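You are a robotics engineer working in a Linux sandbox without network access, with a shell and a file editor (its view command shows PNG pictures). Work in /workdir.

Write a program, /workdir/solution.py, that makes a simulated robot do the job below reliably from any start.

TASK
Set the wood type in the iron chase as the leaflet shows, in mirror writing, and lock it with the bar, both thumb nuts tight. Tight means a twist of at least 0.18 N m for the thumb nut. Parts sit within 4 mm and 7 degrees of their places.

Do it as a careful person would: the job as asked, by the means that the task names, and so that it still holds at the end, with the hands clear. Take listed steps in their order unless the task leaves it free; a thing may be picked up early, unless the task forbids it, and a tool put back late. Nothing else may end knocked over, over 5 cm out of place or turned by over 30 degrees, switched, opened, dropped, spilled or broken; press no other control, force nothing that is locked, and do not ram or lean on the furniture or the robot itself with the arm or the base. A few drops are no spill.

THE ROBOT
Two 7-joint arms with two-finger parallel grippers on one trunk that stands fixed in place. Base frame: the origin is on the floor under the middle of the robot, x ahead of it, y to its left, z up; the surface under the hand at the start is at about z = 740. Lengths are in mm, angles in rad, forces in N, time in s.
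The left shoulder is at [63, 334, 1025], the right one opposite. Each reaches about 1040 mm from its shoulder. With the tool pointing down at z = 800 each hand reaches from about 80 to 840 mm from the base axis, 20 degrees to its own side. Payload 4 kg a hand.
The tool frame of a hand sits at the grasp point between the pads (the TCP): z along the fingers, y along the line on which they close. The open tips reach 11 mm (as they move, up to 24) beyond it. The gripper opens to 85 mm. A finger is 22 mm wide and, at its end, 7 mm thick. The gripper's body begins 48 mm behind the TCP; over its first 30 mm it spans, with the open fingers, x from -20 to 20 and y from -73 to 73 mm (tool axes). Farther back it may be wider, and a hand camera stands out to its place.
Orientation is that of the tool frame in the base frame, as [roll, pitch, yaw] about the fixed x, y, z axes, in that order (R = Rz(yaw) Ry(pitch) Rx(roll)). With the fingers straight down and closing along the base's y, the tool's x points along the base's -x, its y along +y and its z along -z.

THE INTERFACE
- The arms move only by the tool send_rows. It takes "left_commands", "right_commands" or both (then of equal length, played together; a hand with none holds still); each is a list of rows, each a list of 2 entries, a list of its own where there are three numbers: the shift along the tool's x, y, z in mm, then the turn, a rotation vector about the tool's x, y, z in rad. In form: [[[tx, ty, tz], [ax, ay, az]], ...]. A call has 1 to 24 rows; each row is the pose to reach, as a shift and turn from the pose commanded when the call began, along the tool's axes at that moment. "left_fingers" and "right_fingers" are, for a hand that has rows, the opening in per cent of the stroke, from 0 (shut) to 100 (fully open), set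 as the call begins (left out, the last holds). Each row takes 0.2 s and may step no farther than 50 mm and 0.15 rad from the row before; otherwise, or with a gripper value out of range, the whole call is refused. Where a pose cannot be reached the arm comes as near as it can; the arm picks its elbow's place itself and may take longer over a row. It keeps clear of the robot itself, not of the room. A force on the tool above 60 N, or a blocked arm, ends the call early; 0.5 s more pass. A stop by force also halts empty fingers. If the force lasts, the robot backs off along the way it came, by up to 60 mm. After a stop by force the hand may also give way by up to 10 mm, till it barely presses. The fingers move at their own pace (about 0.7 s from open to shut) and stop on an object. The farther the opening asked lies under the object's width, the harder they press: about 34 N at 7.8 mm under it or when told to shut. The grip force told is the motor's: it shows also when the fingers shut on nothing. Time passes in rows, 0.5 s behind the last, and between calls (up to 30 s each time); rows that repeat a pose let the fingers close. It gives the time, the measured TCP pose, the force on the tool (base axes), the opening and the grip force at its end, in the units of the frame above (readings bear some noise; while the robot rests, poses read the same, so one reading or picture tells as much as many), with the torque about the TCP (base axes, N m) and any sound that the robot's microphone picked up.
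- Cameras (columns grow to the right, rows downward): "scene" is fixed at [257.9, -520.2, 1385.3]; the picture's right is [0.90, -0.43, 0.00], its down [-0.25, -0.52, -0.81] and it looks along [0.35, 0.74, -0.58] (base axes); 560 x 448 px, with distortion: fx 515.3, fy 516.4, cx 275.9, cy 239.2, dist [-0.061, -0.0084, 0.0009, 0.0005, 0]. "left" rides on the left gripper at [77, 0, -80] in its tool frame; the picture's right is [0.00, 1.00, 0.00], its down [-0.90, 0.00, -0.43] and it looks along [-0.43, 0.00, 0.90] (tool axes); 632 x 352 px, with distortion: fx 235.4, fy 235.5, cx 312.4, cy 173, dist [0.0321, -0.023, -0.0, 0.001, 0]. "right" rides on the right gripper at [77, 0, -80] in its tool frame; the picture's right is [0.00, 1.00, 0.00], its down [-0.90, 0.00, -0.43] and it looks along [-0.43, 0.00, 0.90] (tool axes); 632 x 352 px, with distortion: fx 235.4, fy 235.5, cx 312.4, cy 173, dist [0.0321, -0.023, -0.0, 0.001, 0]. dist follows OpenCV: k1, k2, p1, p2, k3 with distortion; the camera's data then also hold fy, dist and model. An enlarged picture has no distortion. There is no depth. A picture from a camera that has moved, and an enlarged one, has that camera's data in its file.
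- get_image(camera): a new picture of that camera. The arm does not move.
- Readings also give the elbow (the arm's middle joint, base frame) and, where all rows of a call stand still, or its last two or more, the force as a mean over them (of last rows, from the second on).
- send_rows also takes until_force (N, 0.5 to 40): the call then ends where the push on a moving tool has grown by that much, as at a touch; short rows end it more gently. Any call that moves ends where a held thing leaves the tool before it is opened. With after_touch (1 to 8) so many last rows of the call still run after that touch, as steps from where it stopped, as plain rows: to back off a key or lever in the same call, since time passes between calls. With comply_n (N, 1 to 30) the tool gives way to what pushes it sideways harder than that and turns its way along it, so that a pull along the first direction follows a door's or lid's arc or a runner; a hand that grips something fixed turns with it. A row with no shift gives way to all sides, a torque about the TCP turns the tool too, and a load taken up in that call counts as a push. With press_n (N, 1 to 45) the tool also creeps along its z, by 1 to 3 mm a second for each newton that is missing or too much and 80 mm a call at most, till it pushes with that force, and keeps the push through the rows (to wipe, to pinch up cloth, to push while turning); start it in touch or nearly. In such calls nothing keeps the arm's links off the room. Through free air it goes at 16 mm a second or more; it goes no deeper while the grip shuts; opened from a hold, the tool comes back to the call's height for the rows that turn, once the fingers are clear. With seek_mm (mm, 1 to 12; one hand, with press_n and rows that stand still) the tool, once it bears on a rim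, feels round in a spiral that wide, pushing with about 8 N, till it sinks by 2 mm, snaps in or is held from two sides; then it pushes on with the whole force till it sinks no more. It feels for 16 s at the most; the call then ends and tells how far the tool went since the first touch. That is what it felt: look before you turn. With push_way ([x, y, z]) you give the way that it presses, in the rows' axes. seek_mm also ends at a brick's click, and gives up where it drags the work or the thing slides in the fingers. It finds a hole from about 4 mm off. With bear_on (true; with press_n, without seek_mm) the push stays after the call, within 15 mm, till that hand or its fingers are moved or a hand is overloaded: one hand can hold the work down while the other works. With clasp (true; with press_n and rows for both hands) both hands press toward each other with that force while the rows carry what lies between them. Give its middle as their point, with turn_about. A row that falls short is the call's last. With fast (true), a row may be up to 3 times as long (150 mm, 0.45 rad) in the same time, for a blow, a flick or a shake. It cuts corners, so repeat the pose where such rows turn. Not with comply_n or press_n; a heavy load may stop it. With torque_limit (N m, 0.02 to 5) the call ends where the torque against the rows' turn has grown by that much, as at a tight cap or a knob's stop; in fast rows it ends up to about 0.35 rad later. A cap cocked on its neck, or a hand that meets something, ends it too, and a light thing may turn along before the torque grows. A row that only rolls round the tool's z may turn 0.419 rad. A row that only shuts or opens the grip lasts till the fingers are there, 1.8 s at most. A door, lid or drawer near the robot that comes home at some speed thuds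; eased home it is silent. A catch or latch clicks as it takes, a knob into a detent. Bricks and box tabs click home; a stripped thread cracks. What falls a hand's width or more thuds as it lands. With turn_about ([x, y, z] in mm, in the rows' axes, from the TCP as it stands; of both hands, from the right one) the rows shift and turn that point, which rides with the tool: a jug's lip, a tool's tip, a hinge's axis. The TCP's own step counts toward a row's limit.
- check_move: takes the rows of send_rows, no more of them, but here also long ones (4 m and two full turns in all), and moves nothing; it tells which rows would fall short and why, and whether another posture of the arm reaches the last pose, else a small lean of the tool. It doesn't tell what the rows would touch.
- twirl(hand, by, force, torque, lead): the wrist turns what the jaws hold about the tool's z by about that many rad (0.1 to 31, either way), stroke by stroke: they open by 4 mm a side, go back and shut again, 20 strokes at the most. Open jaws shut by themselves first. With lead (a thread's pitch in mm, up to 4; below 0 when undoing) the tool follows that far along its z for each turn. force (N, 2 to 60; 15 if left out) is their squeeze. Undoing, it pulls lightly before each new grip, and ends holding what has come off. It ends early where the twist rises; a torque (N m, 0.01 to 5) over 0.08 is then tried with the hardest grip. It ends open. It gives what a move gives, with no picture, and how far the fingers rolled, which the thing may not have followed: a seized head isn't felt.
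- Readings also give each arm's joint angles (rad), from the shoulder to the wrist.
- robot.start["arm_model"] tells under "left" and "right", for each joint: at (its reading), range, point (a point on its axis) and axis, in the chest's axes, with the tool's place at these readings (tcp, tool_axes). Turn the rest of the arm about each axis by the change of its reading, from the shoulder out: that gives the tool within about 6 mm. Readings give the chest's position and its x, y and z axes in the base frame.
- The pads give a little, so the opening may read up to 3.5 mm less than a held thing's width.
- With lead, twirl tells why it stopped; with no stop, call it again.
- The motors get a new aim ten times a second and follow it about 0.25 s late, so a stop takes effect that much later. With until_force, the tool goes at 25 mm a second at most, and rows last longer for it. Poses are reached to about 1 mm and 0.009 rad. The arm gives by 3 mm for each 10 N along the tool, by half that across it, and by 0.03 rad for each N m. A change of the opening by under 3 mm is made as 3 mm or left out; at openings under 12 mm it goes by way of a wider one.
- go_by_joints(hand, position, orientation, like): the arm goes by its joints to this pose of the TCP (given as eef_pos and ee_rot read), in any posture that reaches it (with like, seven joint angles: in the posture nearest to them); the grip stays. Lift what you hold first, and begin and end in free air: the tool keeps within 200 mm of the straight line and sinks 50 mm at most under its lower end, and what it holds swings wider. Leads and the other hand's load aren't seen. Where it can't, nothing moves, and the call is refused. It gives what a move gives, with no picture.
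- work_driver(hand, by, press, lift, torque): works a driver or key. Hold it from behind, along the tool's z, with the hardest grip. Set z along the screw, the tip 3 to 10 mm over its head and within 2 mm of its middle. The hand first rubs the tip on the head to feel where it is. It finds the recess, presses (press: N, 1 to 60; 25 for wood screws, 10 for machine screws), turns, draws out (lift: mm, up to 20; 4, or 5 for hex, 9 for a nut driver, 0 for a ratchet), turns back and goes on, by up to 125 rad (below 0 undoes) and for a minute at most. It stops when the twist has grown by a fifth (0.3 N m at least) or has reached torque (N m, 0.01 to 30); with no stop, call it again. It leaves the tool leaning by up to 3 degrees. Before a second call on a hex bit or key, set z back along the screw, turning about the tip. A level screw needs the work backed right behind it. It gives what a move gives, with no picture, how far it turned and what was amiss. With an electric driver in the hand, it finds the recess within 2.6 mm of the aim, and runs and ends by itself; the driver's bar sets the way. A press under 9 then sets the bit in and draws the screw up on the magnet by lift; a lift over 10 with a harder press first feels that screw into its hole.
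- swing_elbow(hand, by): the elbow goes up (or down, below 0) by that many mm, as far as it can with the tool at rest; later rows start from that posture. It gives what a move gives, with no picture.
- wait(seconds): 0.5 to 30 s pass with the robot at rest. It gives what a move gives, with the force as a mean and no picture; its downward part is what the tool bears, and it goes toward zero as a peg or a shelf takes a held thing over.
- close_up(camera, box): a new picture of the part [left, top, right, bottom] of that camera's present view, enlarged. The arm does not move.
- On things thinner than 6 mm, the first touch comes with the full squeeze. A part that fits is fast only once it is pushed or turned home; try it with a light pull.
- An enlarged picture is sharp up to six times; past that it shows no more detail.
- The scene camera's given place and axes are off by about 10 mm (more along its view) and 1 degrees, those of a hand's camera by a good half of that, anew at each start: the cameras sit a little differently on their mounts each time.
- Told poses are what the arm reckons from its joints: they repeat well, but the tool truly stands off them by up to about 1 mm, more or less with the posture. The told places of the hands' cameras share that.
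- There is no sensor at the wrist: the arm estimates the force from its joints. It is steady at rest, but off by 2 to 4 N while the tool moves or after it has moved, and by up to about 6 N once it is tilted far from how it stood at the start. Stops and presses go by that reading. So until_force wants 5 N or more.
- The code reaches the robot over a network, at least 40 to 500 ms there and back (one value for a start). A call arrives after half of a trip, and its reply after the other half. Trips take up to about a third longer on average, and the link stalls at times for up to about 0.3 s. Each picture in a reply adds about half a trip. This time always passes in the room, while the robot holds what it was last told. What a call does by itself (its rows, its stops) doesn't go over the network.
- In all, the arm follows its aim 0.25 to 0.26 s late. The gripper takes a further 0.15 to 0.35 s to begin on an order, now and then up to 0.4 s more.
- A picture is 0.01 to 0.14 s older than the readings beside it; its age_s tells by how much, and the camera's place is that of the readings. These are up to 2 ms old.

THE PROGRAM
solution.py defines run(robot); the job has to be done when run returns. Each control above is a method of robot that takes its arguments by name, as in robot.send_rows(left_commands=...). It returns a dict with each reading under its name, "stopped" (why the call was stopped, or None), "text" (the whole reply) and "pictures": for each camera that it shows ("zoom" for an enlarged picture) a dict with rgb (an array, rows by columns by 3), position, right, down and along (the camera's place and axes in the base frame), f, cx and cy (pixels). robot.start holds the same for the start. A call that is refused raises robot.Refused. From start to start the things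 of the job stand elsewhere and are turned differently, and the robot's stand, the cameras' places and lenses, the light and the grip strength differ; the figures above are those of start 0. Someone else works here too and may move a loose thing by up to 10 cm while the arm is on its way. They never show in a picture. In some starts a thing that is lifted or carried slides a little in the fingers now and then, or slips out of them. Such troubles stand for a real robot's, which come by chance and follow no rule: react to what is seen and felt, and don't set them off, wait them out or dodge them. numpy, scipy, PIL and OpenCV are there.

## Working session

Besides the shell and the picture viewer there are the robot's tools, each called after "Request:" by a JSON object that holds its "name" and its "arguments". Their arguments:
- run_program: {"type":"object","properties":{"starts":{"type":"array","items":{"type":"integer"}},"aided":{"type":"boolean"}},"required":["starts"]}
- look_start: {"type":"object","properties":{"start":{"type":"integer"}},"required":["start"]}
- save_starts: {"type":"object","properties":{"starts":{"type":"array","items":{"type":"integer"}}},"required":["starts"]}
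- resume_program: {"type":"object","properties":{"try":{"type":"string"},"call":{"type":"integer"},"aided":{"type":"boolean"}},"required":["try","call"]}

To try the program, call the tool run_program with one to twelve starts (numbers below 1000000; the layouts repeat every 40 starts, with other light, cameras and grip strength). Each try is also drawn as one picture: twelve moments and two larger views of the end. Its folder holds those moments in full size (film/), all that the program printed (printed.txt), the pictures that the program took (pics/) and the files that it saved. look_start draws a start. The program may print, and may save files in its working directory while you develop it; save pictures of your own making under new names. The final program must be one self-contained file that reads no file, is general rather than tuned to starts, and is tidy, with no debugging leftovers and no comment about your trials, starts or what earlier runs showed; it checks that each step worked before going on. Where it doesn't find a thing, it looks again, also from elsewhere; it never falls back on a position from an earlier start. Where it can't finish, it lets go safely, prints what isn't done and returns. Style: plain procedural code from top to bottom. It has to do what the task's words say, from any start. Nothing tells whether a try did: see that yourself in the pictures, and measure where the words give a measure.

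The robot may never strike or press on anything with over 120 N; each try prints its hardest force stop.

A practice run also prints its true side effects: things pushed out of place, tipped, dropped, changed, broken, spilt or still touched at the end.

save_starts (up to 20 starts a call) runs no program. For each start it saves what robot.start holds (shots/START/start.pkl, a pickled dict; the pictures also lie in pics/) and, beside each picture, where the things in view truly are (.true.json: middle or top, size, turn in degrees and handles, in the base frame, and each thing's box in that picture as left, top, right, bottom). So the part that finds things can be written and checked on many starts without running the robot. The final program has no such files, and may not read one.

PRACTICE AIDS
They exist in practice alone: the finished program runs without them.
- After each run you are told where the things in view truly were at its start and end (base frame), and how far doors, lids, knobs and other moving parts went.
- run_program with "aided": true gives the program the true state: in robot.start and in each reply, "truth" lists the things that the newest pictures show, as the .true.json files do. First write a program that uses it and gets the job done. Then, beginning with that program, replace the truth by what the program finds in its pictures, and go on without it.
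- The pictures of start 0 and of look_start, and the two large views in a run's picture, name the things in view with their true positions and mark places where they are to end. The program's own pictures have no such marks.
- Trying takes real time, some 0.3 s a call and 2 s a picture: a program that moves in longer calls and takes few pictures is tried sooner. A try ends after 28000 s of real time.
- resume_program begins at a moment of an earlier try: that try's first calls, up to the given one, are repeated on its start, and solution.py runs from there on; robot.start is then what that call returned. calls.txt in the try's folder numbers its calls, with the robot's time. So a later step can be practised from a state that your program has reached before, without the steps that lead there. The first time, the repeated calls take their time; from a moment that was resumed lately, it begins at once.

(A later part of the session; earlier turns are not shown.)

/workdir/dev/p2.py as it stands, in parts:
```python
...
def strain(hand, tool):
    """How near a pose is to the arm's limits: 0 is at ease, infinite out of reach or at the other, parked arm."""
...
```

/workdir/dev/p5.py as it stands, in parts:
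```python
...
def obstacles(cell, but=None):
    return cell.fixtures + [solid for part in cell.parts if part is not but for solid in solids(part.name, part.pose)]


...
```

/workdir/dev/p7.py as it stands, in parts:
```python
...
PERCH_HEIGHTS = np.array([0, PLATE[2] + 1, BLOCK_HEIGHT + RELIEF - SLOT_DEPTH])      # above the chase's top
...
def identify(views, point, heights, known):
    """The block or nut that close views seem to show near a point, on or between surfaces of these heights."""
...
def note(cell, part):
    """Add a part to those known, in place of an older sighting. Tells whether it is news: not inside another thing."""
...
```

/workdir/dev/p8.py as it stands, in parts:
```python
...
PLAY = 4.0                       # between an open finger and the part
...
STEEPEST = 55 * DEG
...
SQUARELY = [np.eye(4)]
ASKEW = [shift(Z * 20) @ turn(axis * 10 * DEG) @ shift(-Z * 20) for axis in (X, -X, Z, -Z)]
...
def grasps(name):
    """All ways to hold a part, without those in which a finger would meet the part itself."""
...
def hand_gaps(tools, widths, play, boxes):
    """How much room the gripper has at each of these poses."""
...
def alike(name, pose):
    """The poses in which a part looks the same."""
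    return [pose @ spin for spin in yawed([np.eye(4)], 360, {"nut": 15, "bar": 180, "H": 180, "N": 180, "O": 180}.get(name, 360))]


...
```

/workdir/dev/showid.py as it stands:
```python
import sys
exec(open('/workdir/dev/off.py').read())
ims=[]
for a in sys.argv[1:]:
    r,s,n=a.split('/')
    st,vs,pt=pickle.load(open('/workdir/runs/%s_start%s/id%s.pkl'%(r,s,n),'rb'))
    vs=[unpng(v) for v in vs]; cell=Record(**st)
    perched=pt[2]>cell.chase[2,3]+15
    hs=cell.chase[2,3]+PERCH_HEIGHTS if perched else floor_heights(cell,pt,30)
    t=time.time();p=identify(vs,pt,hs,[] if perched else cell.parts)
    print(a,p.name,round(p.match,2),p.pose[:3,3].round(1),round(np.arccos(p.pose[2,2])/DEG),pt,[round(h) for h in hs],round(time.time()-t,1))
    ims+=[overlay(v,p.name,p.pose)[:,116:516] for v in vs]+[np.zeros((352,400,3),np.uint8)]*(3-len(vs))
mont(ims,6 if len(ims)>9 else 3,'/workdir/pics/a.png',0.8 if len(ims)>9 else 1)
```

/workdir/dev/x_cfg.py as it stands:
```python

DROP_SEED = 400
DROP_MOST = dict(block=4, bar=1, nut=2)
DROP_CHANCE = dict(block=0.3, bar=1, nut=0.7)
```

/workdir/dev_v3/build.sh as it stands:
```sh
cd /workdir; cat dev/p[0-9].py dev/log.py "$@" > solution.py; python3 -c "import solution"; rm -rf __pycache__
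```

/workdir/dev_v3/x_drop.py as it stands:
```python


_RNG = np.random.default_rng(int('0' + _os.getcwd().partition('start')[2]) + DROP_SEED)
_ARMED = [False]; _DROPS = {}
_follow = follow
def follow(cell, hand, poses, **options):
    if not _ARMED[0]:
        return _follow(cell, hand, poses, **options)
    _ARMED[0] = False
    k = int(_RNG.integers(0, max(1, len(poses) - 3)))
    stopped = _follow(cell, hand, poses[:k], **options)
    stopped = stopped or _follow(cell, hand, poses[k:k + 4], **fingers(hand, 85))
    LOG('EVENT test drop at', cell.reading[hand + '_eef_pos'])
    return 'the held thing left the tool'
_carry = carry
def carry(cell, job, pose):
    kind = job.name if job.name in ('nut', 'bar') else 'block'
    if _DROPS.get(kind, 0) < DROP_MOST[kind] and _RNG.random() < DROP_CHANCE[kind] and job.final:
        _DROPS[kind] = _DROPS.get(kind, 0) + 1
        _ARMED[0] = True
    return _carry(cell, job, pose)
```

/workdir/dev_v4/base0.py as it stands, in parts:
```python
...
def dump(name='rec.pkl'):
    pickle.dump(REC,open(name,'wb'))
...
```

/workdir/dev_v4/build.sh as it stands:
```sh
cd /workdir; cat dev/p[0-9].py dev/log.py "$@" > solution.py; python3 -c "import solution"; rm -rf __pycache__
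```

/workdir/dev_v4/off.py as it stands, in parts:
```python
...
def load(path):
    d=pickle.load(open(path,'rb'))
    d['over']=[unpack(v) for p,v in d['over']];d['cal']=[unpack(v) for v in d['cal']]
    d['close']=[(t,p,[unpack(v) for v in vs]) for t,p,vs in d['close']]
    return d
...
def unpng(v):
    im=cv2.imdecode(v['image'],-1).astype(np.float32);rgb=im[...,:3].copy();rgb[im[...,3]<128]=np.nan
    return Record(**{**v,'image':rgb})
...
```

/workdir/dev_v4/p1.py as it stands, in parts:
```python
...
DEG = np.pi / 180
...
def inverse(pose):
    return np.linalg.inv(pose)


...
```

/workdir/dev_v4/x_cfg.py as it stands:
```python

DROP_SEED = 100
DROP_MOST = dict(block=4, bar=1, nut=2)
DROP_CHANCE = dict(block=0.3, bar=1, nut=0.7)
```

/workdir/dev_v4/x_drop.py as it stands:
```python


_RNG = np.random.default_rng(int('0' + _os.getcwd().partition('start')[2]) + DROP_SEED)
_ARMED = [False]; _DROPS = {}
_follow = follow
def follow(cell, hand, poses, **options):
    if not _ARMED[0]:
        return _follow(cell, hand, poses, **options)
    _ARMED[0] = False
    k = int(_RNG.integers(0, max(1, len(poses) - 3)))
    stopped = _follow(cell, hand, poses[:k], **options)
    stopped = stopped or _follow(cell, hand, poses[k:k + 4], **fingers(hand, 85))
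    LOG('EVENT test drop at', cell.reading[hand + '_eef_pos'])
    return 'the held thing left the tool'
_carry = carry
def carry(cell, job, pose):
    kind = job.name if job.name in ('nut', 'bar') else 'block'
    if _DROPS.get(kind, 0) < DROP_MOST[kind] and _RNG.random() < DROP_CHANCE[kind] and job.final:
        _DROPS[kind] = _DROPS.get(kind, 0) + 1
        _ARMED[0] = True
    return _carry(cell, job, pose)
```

```bash
cd /workdir; sed -i 's/DROP_SEED = 400/DROP_SEED = 500/' dev/x_cfg.py; sh dev/build.sh dev/x_cfg.py dev/x_drop.py; rm -rf dev_v5; cp -r dev dev_v5; awk '$1>=270 && $1<=345' runs/047_start98/log.txt | cut -c1-130;  awk '$1>=1240 && $1<=1500' runs/047_start97/log.txt | cut -c1-130; df -h /workdir | tail -1
```

```text
272 lower [ 0.12 -0.26 -0.36] [-0.7, -0.6, 1.6] None  
274 slide [-0.06  0.07  0.14] [-2.8, 2.6, 1.7] None  
279 sits T [0.07 0.98 0.56] [-0.33 -0.08  0.04] m0.84 #3
279 == set_part H call 159  
279 plan H H [751.22 110.85 760.46] ('left', True, 4.1, 26.0, 10)  
283 pick H left [0.42 0.32 0.25] m0.98 #4
289 pick missed 0.00  
292 plan H block [802.82 227.51 753.42] ('left', False, 10.9, 22.0, 10)  
309 pick block left [ 0.3  -0.25 -0.06] m0.54 #5
330 grip block [-4.    0.11  7.49] [-0.09  3.66  0.12] m0.82 #6
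1244 surveying 742  
1255 inspect_bar [524. 110. 758.] [522.23 107.1  771.63] 0.38  
1255 note ('bar', array([522.2, 107.1, 771.6]), 33, 0.38) True  
1255 plan bar bar [522.23 107.1  771.63] ('left', True, 4.5, 42.0, 20)  
1276 pick bar left [-0.32  0.15 -0.09] m0.47 #80
1280 pick touched [-1.7, -2.3, 7.7] [-1.01 -1.81  6.29]  
1307 surveying 774  
1320 inspect_bar [528. 108. 758.] [523.05 106.49 769.71] 0.43  
1320 note ('bar', array([523. , 106.5, 769.7]), 27, 0.43) True  
1320 plan bar bar [523.05 106.49 769.71] ('left', True, 3.6, 42.0, 20)  
1336 pick bar left [0.17 0.38 0.04] m0.40 #81
1340 pick touched [-0.6, 1.9, 2.8] [-1.02  0.26  7.09]  
1364 surveying 805  
1378 inspect_bar [522. 110. 758.] [522.98 106.67 770.13] 0.41  
1378 note ('bar', array([523. , 106.7, 770.1]), 27, 0.41) True  
1378 plan bar bar [522.98 106.67 770.13] ('left', True, 4.3, 42.0, 20)  
1395 pick bar left [ 0.19 -0.   -0.19] m0.40 #82
1398 pick touched [1.7, -0.6, 2.0] [-1.13  0.08  6.99]  
1422 surveying 837  
1434 inspect_bar [520. 110. 758.] [522.76 107.04 769.45] 0.35  
1434 note ('bar', array([522.8, 107. , 769.4]), 172, 0.35) True  
1434 plan bar bar [522.76 107.04 769.45] ('left', False, 37.9, 72.0, 28)  
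1453 pick bar left [ 0.16 -0.31 -0.04] m0.20 #83
1474 surveying 865  
1484 inspect_bar [520. 110. 758.] [522.42 106.79 769.09] 0.35  
1484 note ('bar', array([522.4, 106.8, 769.1]), 172, 0.35) True  
1484 plan bar bar [522.42 106.79 769.09] ('left', False, 38.0, 72.0, 28)  
/dev/vda        252G   21G   62G  25% /
```

Request:
{"name": "run_program", "arguments": {"starts": [103,104,105,106,107,108,109,120]}}

```text
start 103: the program ran to its end; ended at 1578 s after 890 calls; force stops 0; side effects: none; picture: runs/050_start103/film.png
truly, at the start (base frame, mm): iron chase middle [645.0, 81.0, 763.0], turned -88.0 degrees; letter t block middle [758.0, 174.0, 761.0], turned 60.0 degrees; letter h block middle [628.0, -83.0, 761.0], turned -87.0 degrees; letter a block middle [747.0, 243.0, 761.0], turned -61.0 degrees; letter n block middle [567.0, -52.0, 761.0], turned 101.0 degrees; letter k block middle [424.0, 348.0, 752.0], turned 57.0 degrees; red leaf block middle [710.0, 329.0, 752.0], turned 143.0 degrees; letter y block middle [442.0, -94.0, 752.0], turned -141.0 degrees; letter o block middle [760.0, -69.0, 761.0], turned -90.0 degrees; letter u block middle [826.0, 268.0, 752.0], turned 22.0 degrees; green leaf block middle [430.0, 126.0, 752.0], turned 143.0 degrees; locking bar middle [497.0, 143.0, 763.0], turned -174.0 degrees; thumb nut middle [588.0, 355.0, 748.0], turned -92.0 degrees; thumb nut middle [394.0, 67.0, 748.0], turned -82.0 degrees; blue project board middle [635.0, 81.0, 744.0], turned -88.0 degrees; yellow leaf blotter middle [527.0, -263.0, 763.0], turned -90.0 degrees
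truly, at the end (base frame, mm): iron chase middle [644.0, 79.0, 763.0], turned -88.0 degrees; letter t block middle [671.0, 22.0, 769.0], turned -88.0 degrees; letter h block middle [669.0, 43.0, 769.0], turned -88.0 degrees; letter a block middle [668.0, 66.0, 769.0], turned -88.0 degrees; letter n block middle [667.0, 89.0, 769.0], turned 92.0 degrees; letter k block middle [667.0, 111.0, 769.0], turned -88.0 degrees; red leaf block middle [622.0, 21.0, 769.0], turned -88.0 degrees; letter y block middle [622.0, 44.0, 769.0], turned -88.0 degrees; letter o block middle [621.0, 65.0, 769.0], turned -88.0 degrees; letter u block middle [619.0, 86.0, 769.0], turned -88.0 degrees; green leaf block middle [619.0, 108.0, 769.0], turned -88.0 degrees; locking bar middle [642.0, 134.0, 772.0], turned -87.0 degrees; thumb nut middle [574.0, 131.0, 780.0], turned 140.0 degrees; thumb nut middle [710.0, 137.0, 780.0], turned -13.0 degrees; wing nut middle [530.0, -392.0, 758.0], turned 0.0 degrees; yellow leaf blotter middle [527.0, -263.0, 763.0], turned -90.0 degrees
The type is set and locked, both thumb nuts tight.

start 104: the program ran to its end; ended at 1859 s after 965 calls; force stops 0; side effects: none; picture: runs/050_start104/film.png
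truly, at the start (base frame, mm): iron chase middle [635.0, 60.0, 763.0], turned -90.0 degrees; letter t block middle [437.0, -35.0, 752.0], turned 18.0 degrees; letter h block middle [590.0, -54.0, 761.0], turned -89.0 degrees; letter a block middle [568.0, 240.0, 761.0], turned 116.0 degrees; letter n block middle [723.0, -108.0, 761.0], turned -173.0 degrees; letter k block middle [776.0, 340.0, 752.0], turned -159.0 degrees; red leaf block middle [620.0, 385.0, 752.0], turned 20.0 degrees; letter y block middle [768.0, -80.0, 761.0], turned 52.0 degrees; letter o block middle [626.0, -102.0, 761.0], turned 124.0 degrees; letter u block middle [704.0, 220.0, 761.0], turned -120.0 degrees; green leaf block middle [491.0, -82.0, 761.0], turned 14.0 degrees; locking bar middle [447.0, 186.0, 759.0], turned 104.0 degrees; thumb nut middle [757.0, 91.0, 757.0], turned -97.0 degrees; thumb nut middle [431.0, 105.0, 748.0], turned -49.0 degrees; yellow leaf blotter middle [527.0, -263.0, 763.0], turned -90.0 degrees; press lid middle [625.0, -263.0, 767.0], turned -90.0 degrees
truly, at the end (base frame, mm): iron chase middle [634.0, 59.0, 763.0], turned -90.0 degrees; letter t block middle [658.0, 1.0, 769.0], turned -90.0 degrees; letter h block middle [659.0, 22.0, 769.0], turned -90.0 degrees; letter a block middle [659.0, 45.0, 769.0], turned -90.0 degrees; letter n block middle [658.0, 69.0, 769.0], turned 90.0 degrees; letter k block middle [658.0, 91.0, 769.0], turned -90.0 degrees; red leaf block middle [610.0, 3.0, 769.0], turned -90.0 degrees; letter y block middle [610.0, 26.0, 769.0], turned -90.0 degrees; letter o block middle [611.0, 47.0, 769.0], turned 90.0 degrees; letter u block middle [610.0, 67.0, 769.0], turned -90.0 degrees; green leaf block middle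 [610.0, 89.0, 769.0], turned -90.0 degrees; locking bar middle [634.0, 114.0, 772.0], turned 90.0 degrees; thumb nut middle [566.0, 115.0, 780.0], turned -177.0 degrees; thumb nut middle [702.0, 115.0, 780.0], turned -61.0 degrees; wing nut middle [530.0, -392.0, 758.0], turned 0.0 degrees; yellow leaf blotter middle [527.0, -263.0, 763.0], turned -90.0 degrees
The type is set and locked, both thumb nuts tight.

start 105: the program ran to its end; ended at 1819 s after 930 calls; force stops 0; side effects: none; picture: runs/050_start105/film.png
truly, at the start (base frame, mm): iron chase middle [635.0, 60.0, 763.0], turned -90.0 degrees; letter t block middle [765.0, 268.0, 761.0], turned -157.0 degrees; letter h block middle [746.0, -136.0, 761.0], turned 103.0 degrees; letter a block middle [773.0, 20.0, 761.0], turned -130.0 degrees; letter n block middle [763.0, 108.0, 761.0], turned 139.0 degrees; letter k block middle [591.0, -67.0, 761.0], turned -15.0 degrees; red leaf block middle [762.0, 213.0, 761.0], turned 8.0 degrees; letter y block middle [798.0, -52.0, 751.0], turned -165.0 degrees; letter o block middle [608.0, -119.0, 761.0], turned -58.0 degrees; letter u block middle [438.0, 118.0, 752.0], turned 173.0 degrees; green leaf block middle [492.0, -22.0, 761.0], turned 115.0 degrees; locking bar middle [671.0, 336.0, 754.0], turned -165.0 degrees; thumb nut middle [547.0, 273.0, 757.0], turned -73.0 degrees; thumb nut middle [360.0, 172.0, 748.0], turned -10.0 degrees; yellow leaf blotter middle [527.0, -263.0, 763.0], turned -90.0 degrees; press lid middle [625.0, -263.0, 767.0], turned -90.0 degrees
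truly, at the end (base frame, mm): iron chase middle [634.0, 60.0, 763.0], turned -90.0 degrees; letter t block middle [658.0, 2.0, 769.0], turned -90.0 degrees; letter h block middle [658.0, 23.0, 769.0], turned 90.0 degrees; letter a block middle [658.0, 46.0, 769.0], turned -90.0 degrees; letter n block middle [658.0, 70.0, 769.0], turned -90.0 degrees; letter k block middle [657.0, 92.0, 769.0], turned -90.0 degrees; red leaf block middle [610.0, 4.0, 769.0], turned -90.0 degrees; letter y block middle [610.0, 27.0, 769.0], turned -90.0 degrees; letter o block middle [610.0, 48.0, 769.0], turned -90.0 degrees; letter u block middle [610.0, 69.0, 769.0], turned -90.0 degrees; green leaf block middle [609.0, 91.0, 769.0], turned -90.0 degrees; locking bar middle [634.0, 116.0, 772.0], turned -90.0 degrees; thumb nut middle [702.0, 116.0, 780.0], turned 167.0 degrees; thumb nut middle [566.0, 116.0, 780.0], turned -25.0 degrees; wing nut middle [530.0, -392.0, 758.0], turned 0.0 degrees; yellow leaf blotter middle [527.0, -263.0, 763.0], turned -90.0 degrees
The type is set and locked, both thumb nuts tight.

start 106: the program ran to its end; ended at 1679 s after 882 calls; force stops 0; side effects: none; picture: runs/050_start106/film.png
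truly, at the start (base frame, mm): iron chase middle [685.0, 60.0, 763.0], turned -90.0 degrees; letter t block middle [555.0, -35.0, 761.0], turned 164.0 degrees; letter h block middle [526.0, 25.0, 761.0], turned 31.0 degrees; letter a block middle [708.0, 249.0, 761.0], turned -93.0 degrees; letter n block middle [816.0, -79.0, 761.0], turned -44.0 degrees; letter k block middle [686.0, 327.0, 752.0], turned -128.0 degrees; red leaf block middle [617.0, 256.0, 761.0], turned 76.0 degrees; letter y block middle [640.0, -81.0, 761.0], turned 157.0 degrees; letter o block middle [809.0, 4.0, 761.0], turned -77.0 degrees; letter u block middle [576.0, 94.0, 761.0], turned 6.0 degrees; green leaf block middle [704.0, -57.0, 761.0], turned 121.0 degrees; locking bar middle [431.0, 89.0, 754.0], turned 27.0 degrees; thumb nut middle [817.0, 200.0, 757.0], turned 83.0 degrees; thumb nut middle [517.0, -124.0, 752.0], turned 42.0 degrees; yellow leaf blotter middle [577.0, -263.0, 763.0], turned -90.0 degrees; blue project board middle [675.0, 60.0, 744.0], turned -90.0 degrees
truly, at the end (base frame, mm): iron chase middle [684.0, 60.0, 763.0], turned -90.0 degrees; letter t block middle [708.0, 2.0, 769.0], turned -90.0 degrees; letter h block middle [708.0, 23.0, 769.0], turned -90.0 degrees; letter a block middle [708.0, 46.0, 769.0], turned -90.0 degrees; letter n block middle [708.0, 70.0, 769.0], turned -90.0 degrees; letter k block middle [708.0, 92.0, 769.0], turned -90.0 degrees; red leaf block middle [660.0, 4.0, 769.0], turned -90.0 degrees; letter y block middle [660.0, 27.0, 769.0], turned -90.0 degrees; letter o block middle [660.0, 48.0, 769.0], turned -90.0 degrees; letter u block middle [660.0, 69.0, 769.0], turned -90.0 degrees; green leaf block middle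 [660.0, 91.0, 769.0], turned -90.0 degrees; locking bar middle [684.0, 115.0, 772.0], turned 90.0 degrees; thumb nut middle [616.0, 116.0, 780.0], turned 7.0 degrees; thumb nut middle [752.0, 116.0, 780.0], turned -73.0 degrees; yellow leaf blotter middle [577.0, -263.0, 763.0], turned -90.0 degrees
The type is set and locked, both thumb nuts tight.

start 107: the program ran to its end; ended at 3095 s after 1639 calls; force stops 0; side effects: none; picture: runs/050_start107/film.png
truly, at the start (base frame, mm): iron chase middle [635.0, 60.0, 763.0], turned -90.0 degrees; letter t block middle [682.0, 351.0, 752.0], turned 58.0 degrees; letter h block middle [584.0, -62.0, 761.0], turned -31.0 degrees; letter a block middle [562.0, 320.0, 752.0], turned -170.0 degrees; letter n block middle [443.0, -60.0, 752.0], turned -83.0 degrees; letter k block middle [762.0, 351.0, 752.0], turned 25.0 degrees; red leaf block middle [784.0, 248.0, 757.0], turned -133.0 degrees; letter y block middle [654.0, -64.0, 761.0], turned 178.0 degrees; letter o block middle [744.0, -90.0, 761.0], turned 115.0 degrees; letter u block middle [653.0, 198.0, 761.0], turned 121.0 degrees; green leaf block middle [421.0, 181.0, 752.0], turned 161.0 degrees; locking bar middle [390.0, 56.0, 754.0], turned -51.0 degrees; thumb nut middle [597.0, 229.0, 757.0], turned 71.0 degrees; thumb nut middle [784.0, 9.0, 751.0], turned 151.0 degrees; steel washer middle [530.0, -501.0, 760.0], turned -90.0 degrees; steel washer middle [530.0, -449.0, 760.0], turned -90.0 degrees
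truly, at the end (base frame, mm): iron chase middle [635.0, 60.0, 763.0], turned -90.0 degrees; letter t block middle [659.0, 2.0, 769.0], turned -90.0 degrees; letter h block middle [659.0, 23.0, 769.0], turned 90.0 degrees; letter a block middle [659.0, 46.0, 769.0], turned -90.0 degrees; letter n block middle [659.0, 69.0, 769.0], turned -90.0 degrees; letter k block middle [660.0, 91.0, 769.0], turned -90.0 degrees; red leaf block middle [611.0, 3.0, 769.0], turned -90.0 degrees; letter y block middle [611.0, 26.0, 769.0], turned -90.0 degrees; letter o block middle [611.0, 47.0, 769.0], turned 90.0 degrees; letter u block middle [611.0, 68.0, 769.0], turned -90.0 degrees; green leaf block middle [611.0, 90.0, 769.0], turned -90.0 degrees; locking bar middle [635.0, 115.0, 772.0], turned 90.0 degrees; thumb nut middle [703.0, 115.0, 785.0], turned -176.0 degrees; thumb nut middle [632.0, 92.0, 781.0], turned -52.0 degrees; wing nut middle [530.0, -392.0, 758.0], turned 0.0 degrees; yellow leaf blotter middle [527.0, -263.0, 763.0], turned -90.0 degrees
Not finished: a part would not go to its place: nut. Not set: none. Nuts tight: 0 of 2.

start 108: the program ran to its end; ended at 1763 s after 977 calls; force stops 0; side effects: none; picture: runs/050_start108/film.png
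truly, at the start (base frame, mm): iron chase middle [635.0, 60.0, 763.0], turned -90.0 degrees; letter t block middle [614.0, 354.0, 752.0], turned 179.0 degrees; letter h block middle [400.0, 112.0, 752.0], turned -109.0 degrees; letter a block middle [477.0, 246.0, 761.0], turned -56.0 degrees; letter n block middle [767.0, 172.0, 761.0], turned -8.0 degrees; letter k block middle [464.0, 315.0, 752.0], turned 80.0 degrees; red leaf block middle [658.0, 340.0, 752.0], turned 80.0 degrees; letter y block middle [460.0, -42.0, 752.0], turned -101.0 degrees; letter o block middle [403.0, -43.0, 752.0], turned 144.0 degrees; letter u block middle [756.0, 256.0, 761.0], turned 67.0 degrees; green leaf block middle [745.0, -66.0, 761.0], turned 1.0 degrees; locking bar middle [507.0, 60.0, 763.0], turned 0.0 degrees; thumb nut middle [610.0, 227.0, 757.0], turned -83.0 degrees; thumb nut middle [396.0, -104.0, 748.0], turned 173.0 degrees; yellow leaf blotter middle [527.0, -263.0, 763.0], turned -90.0 degrees; blue project board middle [625.0, 60.0, 744.0], turned -90.0 degrees
truly, at the end (base frame, mm): iron chase middle [635.0, 60.0, 763.0], turned -90.0 degrees; letter t block middle [659.0, 2.0, 769.0], turned -90.0 degrees; letter h block middle [659.0, 23.0, 769.0], turned -90.0 degrees; letter a block middle [659.0, 46.0, 769.0], turned -90.0 degrees; letter n block middle [658.0, 69.0, 769.0], turned 90.0 degrees; letter k block middle [659.0, 91.0, 769.0], turned -90.0 degrees; red leaf block middle [611.0, 4.0, 769.0], turned -90.0 degrees; letter y block middle [611.0, 27.0, 769.0], turned -90.0 degrees; letter o block middle [611.0, 48.0, 769.0], turned 90.0 degrees; letter u block middle [611.0, 68.0, 769.0], turned -90.0 degrees; green leaf block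 middle [611.0, 90.0, 769.0], turned -90.0 degrees; locking bar middle [635.0, 115.0, 772.0], turned 90.0 degrees; thumb nut middle [703.0, 115.0, 780.0], turned 171.0 degrees; thumb nut middle [567.0, 116.0, 780.0], turned 85.0 degrees; wing nut middle [530.0, -392.0, 758.0], turned 0.0 degrees; yellow leaf blotter middle [527.0, -263.0, 763.0], turned -90.0 degrees
The type is set and locked, both thumb nuts tight.

start 109: the program ran to its end; ended at 2045 s after 1139 calls; force stops 0; side effects: none; picture: runs/050_start109/film.png
truly, at the start (base frame, mm): iron chase middle [712.0, 72.0, 763.0], turned -6.0 degrees; letter t block middle [362.0, 116.0, 752.0], turned -45.0 degrees; letter h block middle [428.0, -62.0, 752.0], turned -56.0 degrees; letter a block middle [500.0, -32.0, 761.0], turned 92.0 degrees; letter n block middle [614.0, -133.0, 761.0], turned -21.0 degrees; letter k block middle [479.0, 204.0, 761.0], turned 90.0 degrees; red leaf block middle [811.0, 307.0, 752.0], turned 94.0 degrees; letter y block middle [768.0, -129.0, 761.0], turned -86.0 degrees; letter o block middle [548.0, 87.0, 761.0], turned -123.0 degrees; letter u block middle [419.0, 17.0, 752.0], turned 159.0 degrees; green leaf block middle [563.0, 174.0, 761.0], turned -76.0 degrees; locking bar middle [487.0, 92.0, 763.0], turned 176.0 degrees; thumb nut middle [548.0, 361.0, 748.0], turned 178.0 degrees; thumb nut middle [696.0, 236.0, 757.0], turned -135.0 degrees; yellow leaf blotter middle [527.0, -263.0, 763.0], turned -90.0 degrees; press lid middle [625.0, -263.0, 767.0], turned -90.0 degrees
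truly, at the end (base frame, mm): iron chase middle [712.0, 71.0, 763.0], turned -6.0 degrees; letter t block middle [772.0, 89.0, 769.0], turned -6.0 degrees; letter h block middle [751.0, 92.0, 769.0], turned 174.0 degrees; letter a block middle [728.0, 93.0, 769.0], turned -6.0 degrees; letter n block middle [705.0, 96.0, 769.0], turned -6.0 degrees; letter k block middle [682.0, 98.0, 769.0], turned -6.0 degrees; red leaf block middle [765.0, 42.0, 769.0], turned -6.0 degrees; letter y block middle [743.0, 44.0, 769.0], turned -6.0 degrees; letter o block middle [721.0, 46.0, 769.0], turned 174.0 degrees; letter u block middle [701.0, 49.0, 769.0], turned -6.0 degrees; green leaf block middle [679.0, 51.0, 769.0], turned -6.0 degrees; locking bar middle [656.0, 78.0, 772.0], turned 174.0 degrees; thumb nut middle [649.0, 9.0, 780.0], turned 117.0 degrees; thumb nut middle [663.0, 145.0, 780.0], turned -169.0 degrees; wing nut middle [530.0, -392.0, 758.0], turned 0.0 degrees; yellow leaf blotter middle [527.0, -263.0, 763.0], turned -90.0 degrees
The type is set and locked, both thumb nuts tight.

start 120: the program ran to its end; ended at 1619 s after 852 calls; force stops 0; side effects: none; picture: runs/050_start120/film.png
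truly, at the start (base frame, mm): iron chase middle [633.0, 72.0, 763.0], turned -90.0 degrees; letter t block middle [430.0, 111.0, 752.0], turned 60.0 degrees; letter h block middle [591.0, -75.0, 761.0], turned -85.0 degrees; letter a block middle [522.0, 356.0, 752.0], turned 87.0 degrees; letter n block middle [588.0, 191.0, 761.0], turned 111.0 degrees; letter k block middle [742.0, 109.0, 761.0], turned -8.0 degrees; red leaf block middle [490.0, 223.0, 761.0], turned 112.0 degrees; letter y block middle [477.0, -70.0, 761.0], turned 42.0 degrees; letter o block middle [594.0, 250.0, 761.0], turned -170.0 degrees; letter u block middle [676.0, 373.0, 752.0], turned 27.0 degrees; green leaf block middle [409.0, 43.0, 752.0], turned -41.0 degrees; locking bar middle [505.0, 73.0, 763.0], turned 0.0 degrees; thumb nut middle [763.0, 50.0, 757.0], turned -36.0 degrees; thumb nut middle [635.0, -89.0, 757.0], turned -97.0 degrees; blue project board middle [623.0, 72.0, 744.0], turned -90.0 degrees; yellow leaf blotter middle [527.0, -263.0, 763.0], turned -90.0 degrees
truly, at the end (base frame, mm): iron chase middle [632.0, 73.0, 763.0], turned -90.0 degrees; letter t block middle [656.0, 14.0, 769.0], turned -90.0 degrees; letter h block middle [656.0, 35.0, 769.0], turned -90.0 degrees; letter a block middle [656.0, 58.0, 769.0], turned -90.0 degrees; letter n block middle [656.0, 82.0, 769.0], turned 90.0 degrees; letter k block middle [656.0, 104.0, 769.0], turned -91.0 degrees; red leaf block middle [608.0, 16.0, 769.0], turned -90.0 degrees; letter y block middle [608.0, 39.0, 769.0], turned -90.0 degrees; letter o block middle [609.0, 60.0, 769.0], turned 90.0 degrees; letter u block middle [609.0, 81.0, 769.0], turned -90.0 degrees; green leaf block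 middle [609.0, 103.0, 769.0], turned -91.0 degrees; locking bar middle [633.0, 128.0, 772.0], turned 89.0 degrees; thumb nut middle [701.0, 128.0, 780.0], turned -119.0 degrees; thumb nut middle [565.0, 129.0, 780.0], turned -57.0 degrees; wing nut middle [530.0, -392.0, 758.0], turned 0.0 degrees; yellow leaf blotter middle [527.0, -263.0, 763.0], turned -90.0 degrees
The type is set and locked, both thumb nuts tight.
```

```bash
cd /workdir; grep -n "test drop" runs/050_start107/log.txt | tail -3; awk '/test drop/{n=NR} {a[NR]=$0} END{for(i=n-3;i<=n+45;i++)print a[i]}' runs/050_start107/log.txt | cut -c1-130; echo; awk '$1>=330 && $1<=700' runs/047_start98/log.txt | cut -c1-130 | head -40;  awk '$1>=1484 && $1<=1800' runs/047_start97/log.txt | cut -c1-130
```

```text
166:1232 EVENT test drop at [529.3, 92.2, 850.0]  
179:1329 EVENT test drop at [703.0, 115.5, 851.2]  
189:1417 EVENT test drop at [649.7, 92.8, 850.7]  
1383 note ('nut', array([437.4,  75.8, 750.7]), 90, 0.75) True  
1383 plan nut nut [437.41  75.82 750.65] ('right', True, 12.9, 25.6, 40)  
1402 pick nut right [ 1.54 -0.81  0.05] m0.81 #75
1417 EVENT test drop at [649.7, 92.8, 850.7]  
1430 bore 0.36 0.44  
1430 see_nut [-0.38 -0.74 -5.88] 3.10 m0.19 
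1456 surveying 842  
1469 bore 0.68 0.34  
1469 note ('nut', array([642. , 179.3, 757.6]), 1, 0.65) True  
1478 identify 857 [842. 252. 750.] ('block', 0.3543008465440961)  
1492 identify 863 [634.33   4.96 790.7 ] ('block', 0.4222816309543731)  
1510 identify 869 [634.45  41.96 790.7 ] ('block', 0.42364509298236547)  
1524 bore 0.86 0.26  
1524 note ('nut', array([631.6,  92.1, 781.5]), 42, 0.76) True  
1524 plan nut nut [631.57  92.07 781.49] None  
1524 plan nut nut [641.95 179.32 757.64] ('left', True, 2.7, 25.6, 0)  
1546 pick nut left [ 0.1   0.48 -0.05] m0.78 #76
1567 grip nut [-0.59  0.25  0.45] [ 0.05 -1.3   0.  ] m0.92 #77
1567 chase [-0.02  0.08  0.  ] -0.05 m0.69 #78
1571 lower [ 0.16 -0.62  2.68] [-1.2, -0.2, 4.4] None  
1576 start 0.00 25.30 [1.3, 2.8, -7.2]  
1580 sits nut [-0.5   0.84 -0.9 ] [ 0.54  0.13 -0.08] m0.86 #79
1589 bore 0.44 0.34  
1589 see_nut [-1.04  0.49 -0.43] 4.22 m0.18 
1589 == set_part nut call 905  
1612 surveying 923  
1626 identify 931 [842. 252. 750.] ('block', 0.34752453529027444)  
1636 identify 937 [634.37   4.98 790.7 ] ('block', 0.4564859482075401)  
1652 identify 943 [634.52  41.98 790.7 ] ('block', 0.42176021663896446)  
1667 bore 0.80 0.22  
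1667 note ('nut', array([631.7,  92. , 782.1]), 42, 0.73) True  
1667 plan nut nut [631.67  91.98 782.1 ] None  
1700 surveying 967  
1714 bore 0.62 0.08  
1714 identify 975 [840. 250. 750.] ('nut', 0.33977099748524375)  
1726 identify 981 [634.37   4.98 790.7 ] ('block', 0.43722744850822876)  
1741 identify 987 [634.52  41.98 790.7 ] ('block', 0.42915600377099994)  
1756 bore 0.85 0.21  
1756 note ('nut', array([631.7,  92.3, 782. ]), 42, 0.73) True  
1756 plan nut nut [631.69  92.26 782.  ] None  
1788 surveying 1011  
1803 bore 0.62 0.17  
1803 identify 1019 [840. 250. 750.] ('nut', 0.35497997430231787)  
1813 identify 1025 [634.37   4.98 790.7 ] ('block', 0.4476508255088419)  
1828 identify 1031 [634.52  41.98 790.7 ] ('block', 0.430659366394323)  
1845 bore 0.80 0.23  
1845 note ('nut', array([631.7,  92.4, 782.1]), 42, 0.72) True  
1845 plan nut nut [631.74  92.44 782.13] None  
1876 surveying 1055  

330 grip block [-4.    0.11  7.49] [-0.09  3.66  0.12] m0.82 #6
349 note ('O', array([413. ,  79. , 753.1]), 90, 0.81) True  
382 surveying 213  
396 note ('H', array([745. , 162.5, 760.3]), 0, 0.89) True  
396 plan H H [745.02 162.49 760.25] ('left', True, 3.2, 26.0, 0)  
402 pick H left [0.48 0.17 0.29] m0.96 #7
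416 EVENT test drop at [680.2, 60.2, 849.5]  
450 surveying 250  
464 note ('H', array([699.9,  85.9, 778.4]), 1, 0.85) True  
464 plan H H [699.94  85.89 778.43] ('left', True, 3.1, 26.0, 0)  
469 pick H left [ 0.79 -0.13  0.28] m0.97 #8
484 EVENT test drop at [674.2, 45.5, 849.9]  
514 surveying 284  
526 note ('H', array([675.7,  51.1, 777.9]), 0, 0.82) True  
526 plan H H [675.67  51.13 777.95] ('left', True, 3.6, 26.0, 0)  
535 pick H left [ 0.27 -0.16  0.35] m0.97 #9
550 grip H [ 0.87 -0.44 -0.07] [-0.01  0.51 -0.  ] m0.90 #10
550 chase [0.03 0.48 0.  ] 0.07 m0.96 #11
556 lower [-0.1  -0.16  0.38] [-1.0, -1.7, -0.2] None  
558 slide [-0.74  0.21  1.28] [-2.0, 2.2, -0.1] None  
563 sits H [-1.09 -0.35  1.61] [0.02 0.71 0.  ] m0.80 #12
563 == set_part A call 309  
563 plan A A [756.04 274.68 760.37] ('left', True, 2.9, 26.0, 0)  
568 pick A left [ 0.79 -0.09  0.17] m0.90 #13
588 grip A [-0.1  -0.35  0.32] [ 0.23 -0.13 -0.39] m0.80 #14
588 chase [ 0.56 -0.63  0.  ] 0.14 m0.87 #15
594 lower [-0.3   0.26  0.33] [-0.3, -0.9, 1.5] None  
596 slide [-0.13  0.13  0.52] [-0.3, 2.8, 3.2] None  
601 sits A [-0.52  0.18  0.6 ] [ 0.52 -0.78 -0.34] m0.86 #16
601 == set_part N call 328  
601 plan N N [ 725.29 -109.72  760.02] ('left', True, 5.0, 26.0, 20)  
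614 pick N left [ 0.44 -0.23  0.31] m0.95 #17
626 EVENT test drop at [671.3, 43.2, 849.5]  
655 surveying 357  
677 note ('N', array([722.8, -37. , 762. ]), 90, 0.77) True  
677 plan N N [722.82 -37.04 761.97] ('left', False, 17.0, 23.0, 20)  
693 pick N left [ 0.16 -0.78  0.23] m0.74 #18
1484 inspect_bar [520. 110. 758.] [522.42 106.79 769.09] 0.35  
1484 note ('bar', array([522.4, 106.8, 769.1]), 172, 0.35) True  
1484 plan bar bar [522.42 106.79 769.09] ('left', False, 38.0, 72.0, 28)  
1510 pick bar left [ 0.53  0.09 -0.12] m0.37 #84
1528 grip bar [-0.85  0.24  0.74] [  0.02 -27.85  -0.19] m0.78 #85
1543 inspect_bar [410.  75. 758.] [411.85  75.1  752.46] 0.53  
1543 note ('bar', array([411.8,  75.1, 752.5]), 113, 0.53) True  
1543 plan bar bar [411.85  75.1  752.46] ('left', False, 21.4, 42.0, 20)  
1558 pick bar left [ 0.14 -0.08  0.06] m0.54 #86
1571 grip bar [ 0.2  -0.05 -0.01] [-0.03 -0.14  0.1 ] m0.45 #87
1591 inspect_bar [410.  75. 758.] [409.77  73.93 752.08] 0.56  
1591 note ('bar', array([409.8,  73.9, 752.1]), 91, 0.56) True  
1591 plan bar bar [409.77  73.93 752.08] ('left', False, 13.1, 42.0, 50)  
1605 pick bar left [-0.05  0.07  0.04] m0.57 #88
1620 grip bar [-1.25  0.02  0.14] [-0.08 -0.08 -0.08] m0.74 #89
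1634 inspect_bar [410.  75. 758.] [417.49  74.48 752.02] 0.72  
1634 note ('bar', array([417.5,  74.5, 752. ]), 1, 0.72) True  
1634 plan bar bar [417.49  74.48 752.02] ('left', True, 2.9, 42.0, 0)  
1644 pick bar left [0.45 0.31 0.02] m0.74 #90
1659 grip bar [-0.11 -0.17 -0.04] [0.19 0.13 0.15] m0.59 #91
1659 chase [-0.2  -0.12  0.  ] -0.00 m0.73 #92
1664 lower [-0.26 -0.28  1.85] [2.5, -1.7, 2.9] None  
1669 sits bar [0.03 0.13 0.87] [-2.48  0.06 -0.02] m0.58 #93
1669 == set_part nut call 963  
1669 plan nut nut [ 657.89 -131.67  757.46] ('left', True, 3.4, 25.6, 10)  
1678 pick nut left [ 0.35  0.58 -0.08] m0.65 #94
1689 EVENT test drop at [693.5, 80.3, 850.0]  
1694 bore 0.22 0.25  
1694 see_nut [-0.32  9.72 -6.14] 2.25 m0.18 
1694 plan nut nut [ 410.59 -111.13  748.7 ] ('left', True, 2.7, 25.6, 0)  
1704 pick nut left [ 0.71 -0.12 -0.14] m0.73 #95
1716 EVENT test drop at [518.5, -28.2, 850.1]  
1725 bore 0.40 0.42  
1725 see_nut [-0.25  0.19 -4.16] 1.54 m0.19 
1750 surveying 1017  
1761 bore 0.96 0.35  
1761 note ('nut', array([484.8, -56.7, 757.3]), 1, 0.81) True  
1771 bore 0.87 0.13  
1771 note ('nut', array([693.8,  -1.1, 779.6]), 90, 0.76) True  
1771 plan nut nut [693.8   -1.08 779.63] ('left', False, 17.8, 25.6, 10)  
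1780 pick nut left [ 0.17  0.53 -0.03] m0.74 #96
1791 grip nut [-1.27 -0.03  0.19] [-0.   -0.    0.02] m0.90 #97
```

```bash
cd /workdir; export OMP_NUM_THREADS=1; ls runs/050_start107 | grep "id08[7-9]"; python dev/showid.py 050/107/0875; cat > /tmp/a.py <<'E'
exec(open('/workdir/dev/off.py').read())
st,vs,pt=pickle.load(open('/workdir/runs/050_start107/id0875.pkl','rb'))
cell=Record(**st); vs=[unpng(v) for v in vs]
p=identify(vs,pt,cell.chase[2,3]+PERCH_HEIGHTS,[]); note(cell,p)
np.set_printoptions(precision=2,suppress=True)
print(inverse(cell.chase)@p.pose)
pickle.dump((cell,p),open('/tmp/c107.pkl','wb'))
ways=grasps('nut')
best=[]
for sk in SQUARELY+ASKEW:
  for pose in alike('nut',p.pose):
    tools=pose@ways.tools@sk
    tilts=np.arccos(np.clip(-tools[:,2,2],-1,1))
    u=np.flatnonzero(tilts<STEEPEST)
    room=hand_gaps(tools[u],ways.widths[u],PLAY,obstacles(cell,p))
    for i,r in zip(u,room):
        best.append((round(float(r),1),round(tilts[i]/DEG),float(ways.widths[i]),round(strain('left',tools[i]),1) if strain('left',tools[i])<9 else 9,strain('right',tools[i])<9,(inverse(cell.chase)@tools[i])[:3,2].round(2),(inverse(cell.chase)@tools[i])[:3,1].round(2)))
best.sort(key=lambda b:-b[0])
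for b in best[:25]:print(b)
E
python /tmp/a.py
```

```text
id0875.pkl
050/107/0875 nut 0.75 [631.6  92.1 781.5] 42 [634.57  77.96 790.7 ] [767, 773, 781] 12.2
[[  0.01  -1.     0.01 -32.1 ]
 [  0.74   0.02   0.67  -3.04]
 [ -0.67   0.     0.74  14.48]
 [  0.     0.     0.     1.  ]]
(0.7, 37, 25.6, 9, False, array([-0.22, -0.56, -0.8 ]), array([ 0.94,  0.08, -0.32]))
(0.7, 37, 25.6, 9, False, array([-0.22, -0.56, -0.8 ]), array([ 0.94,  0.08, -0.32]))
(0.7, 37, 25.6, 9, False, array([-0.22, -0.56, -0.8 ]), array([-0.94, -0.08,  0.32]))
(0.7, 37, 25.6, 9, False, array([-0.22, -0.56, -0.8 ]), array([-0.94, -0.08,  0.32]))
(0.7, 50, 25.6, 9, False, array([-0.25,  0.72, -0.65]), array([-0.95, -0.06,  0.3 ]))
(0.7, 50, 25.6, 9, False, array([-0.25,  0.72, -0.65]), array([ 0.95,  0.06, -0.3 ]))
(0.7, 50, 25.6, 9, False, array([-0.25,  0.72, -0.65]), array([ 0.95,  0.06, -0.3 ]))
(0.7, 50, 25.6, 9, False, array([-0.25,  0.72, -0.65]), array([-0.95, -0.06,  0.3 ]))
(0.6, 27, 25.6, 9, False, array([-0.18, -0.41, -0.89]), array([-0.94, -0.2 ,  0.28]))
(0.6, 27, 25.6, 9, False, array([-0.18, -0.41, -0.89]), array([ 0.94,  0.2 , -0.28]))
(0.6, 27, 25.6, 9, False, array([-0.18, -0.41, -0.89]), array([ 0.94,  0.2 , -0.28]))
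(0.6, 27, 25.6, 9, False, array([-0.18, -0.41, -0.89]), array([-0.94, -0.2 ,  0.28]))
(0.4, 27, 25.6, 9, False, array([-0.18, -0.41, -0.89]), array([-0.87, -0.36,  0.34]))
(0.4, 27, 25.6, 9, False, array([-0.18, -0.41, -0.89]), array([ 0.87,  0.36, -0.34]))
(0.4, 27, 25.6, 9, False, array([-0.18, -0.41, -0.89]), array([ 0.87,  0.36, -0.34]))
(0.4, 27, 25.6, 9, False, array([-0.18, -0.41, -0.89]), array([-0.87, -0.36,  0.34]))
(0.4, 34, 25.6, 9, False, array([-0.1 , -0.55, -0.83]), array([-0.94, -0.22,  0.25]))
(0.4, 34, 25.6, 9, False, array([-0.1 , -0.55, -0.83]), array([ 0.94,  0.22, -0.25]))
(0.4, 34, 25.6, 9, False, array([-0.1 , -0.55, -0.83]), array([ 0.94,  0.22, -0.25]))
(0.4, 34, 25.6, 9, False, array([-0.1 , -0.55, -0.83]), array([-0.94, -0.22,  0.25]))
(0.4, 42, 25.6, 9, False, array([-0.01, -0.67, -0.74]), array([-0.91, -0.3 ,  0.28]))
(0.4, 42, 25.6, 9, False, array([-0.01, -0.67, -0.74]), array([ 0.91,  0.3 , -0.28]))
(0.4, 42, 25.6, 9, False, array([-0.01, -0.67, -0.74]), array([ 0.91,  0.3 , -0.28]))
(0.4, 42, 25.6, 9, False, array([-0.01, -0.67, -0.74]), array([-0.91, -0.3 ,  0.28]))
(0.3, 46, 25.6, 9, False, array([-0.18, -0.69, -0.7 ]), array([ 0.95,  0.06, -0.3 ]))
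```

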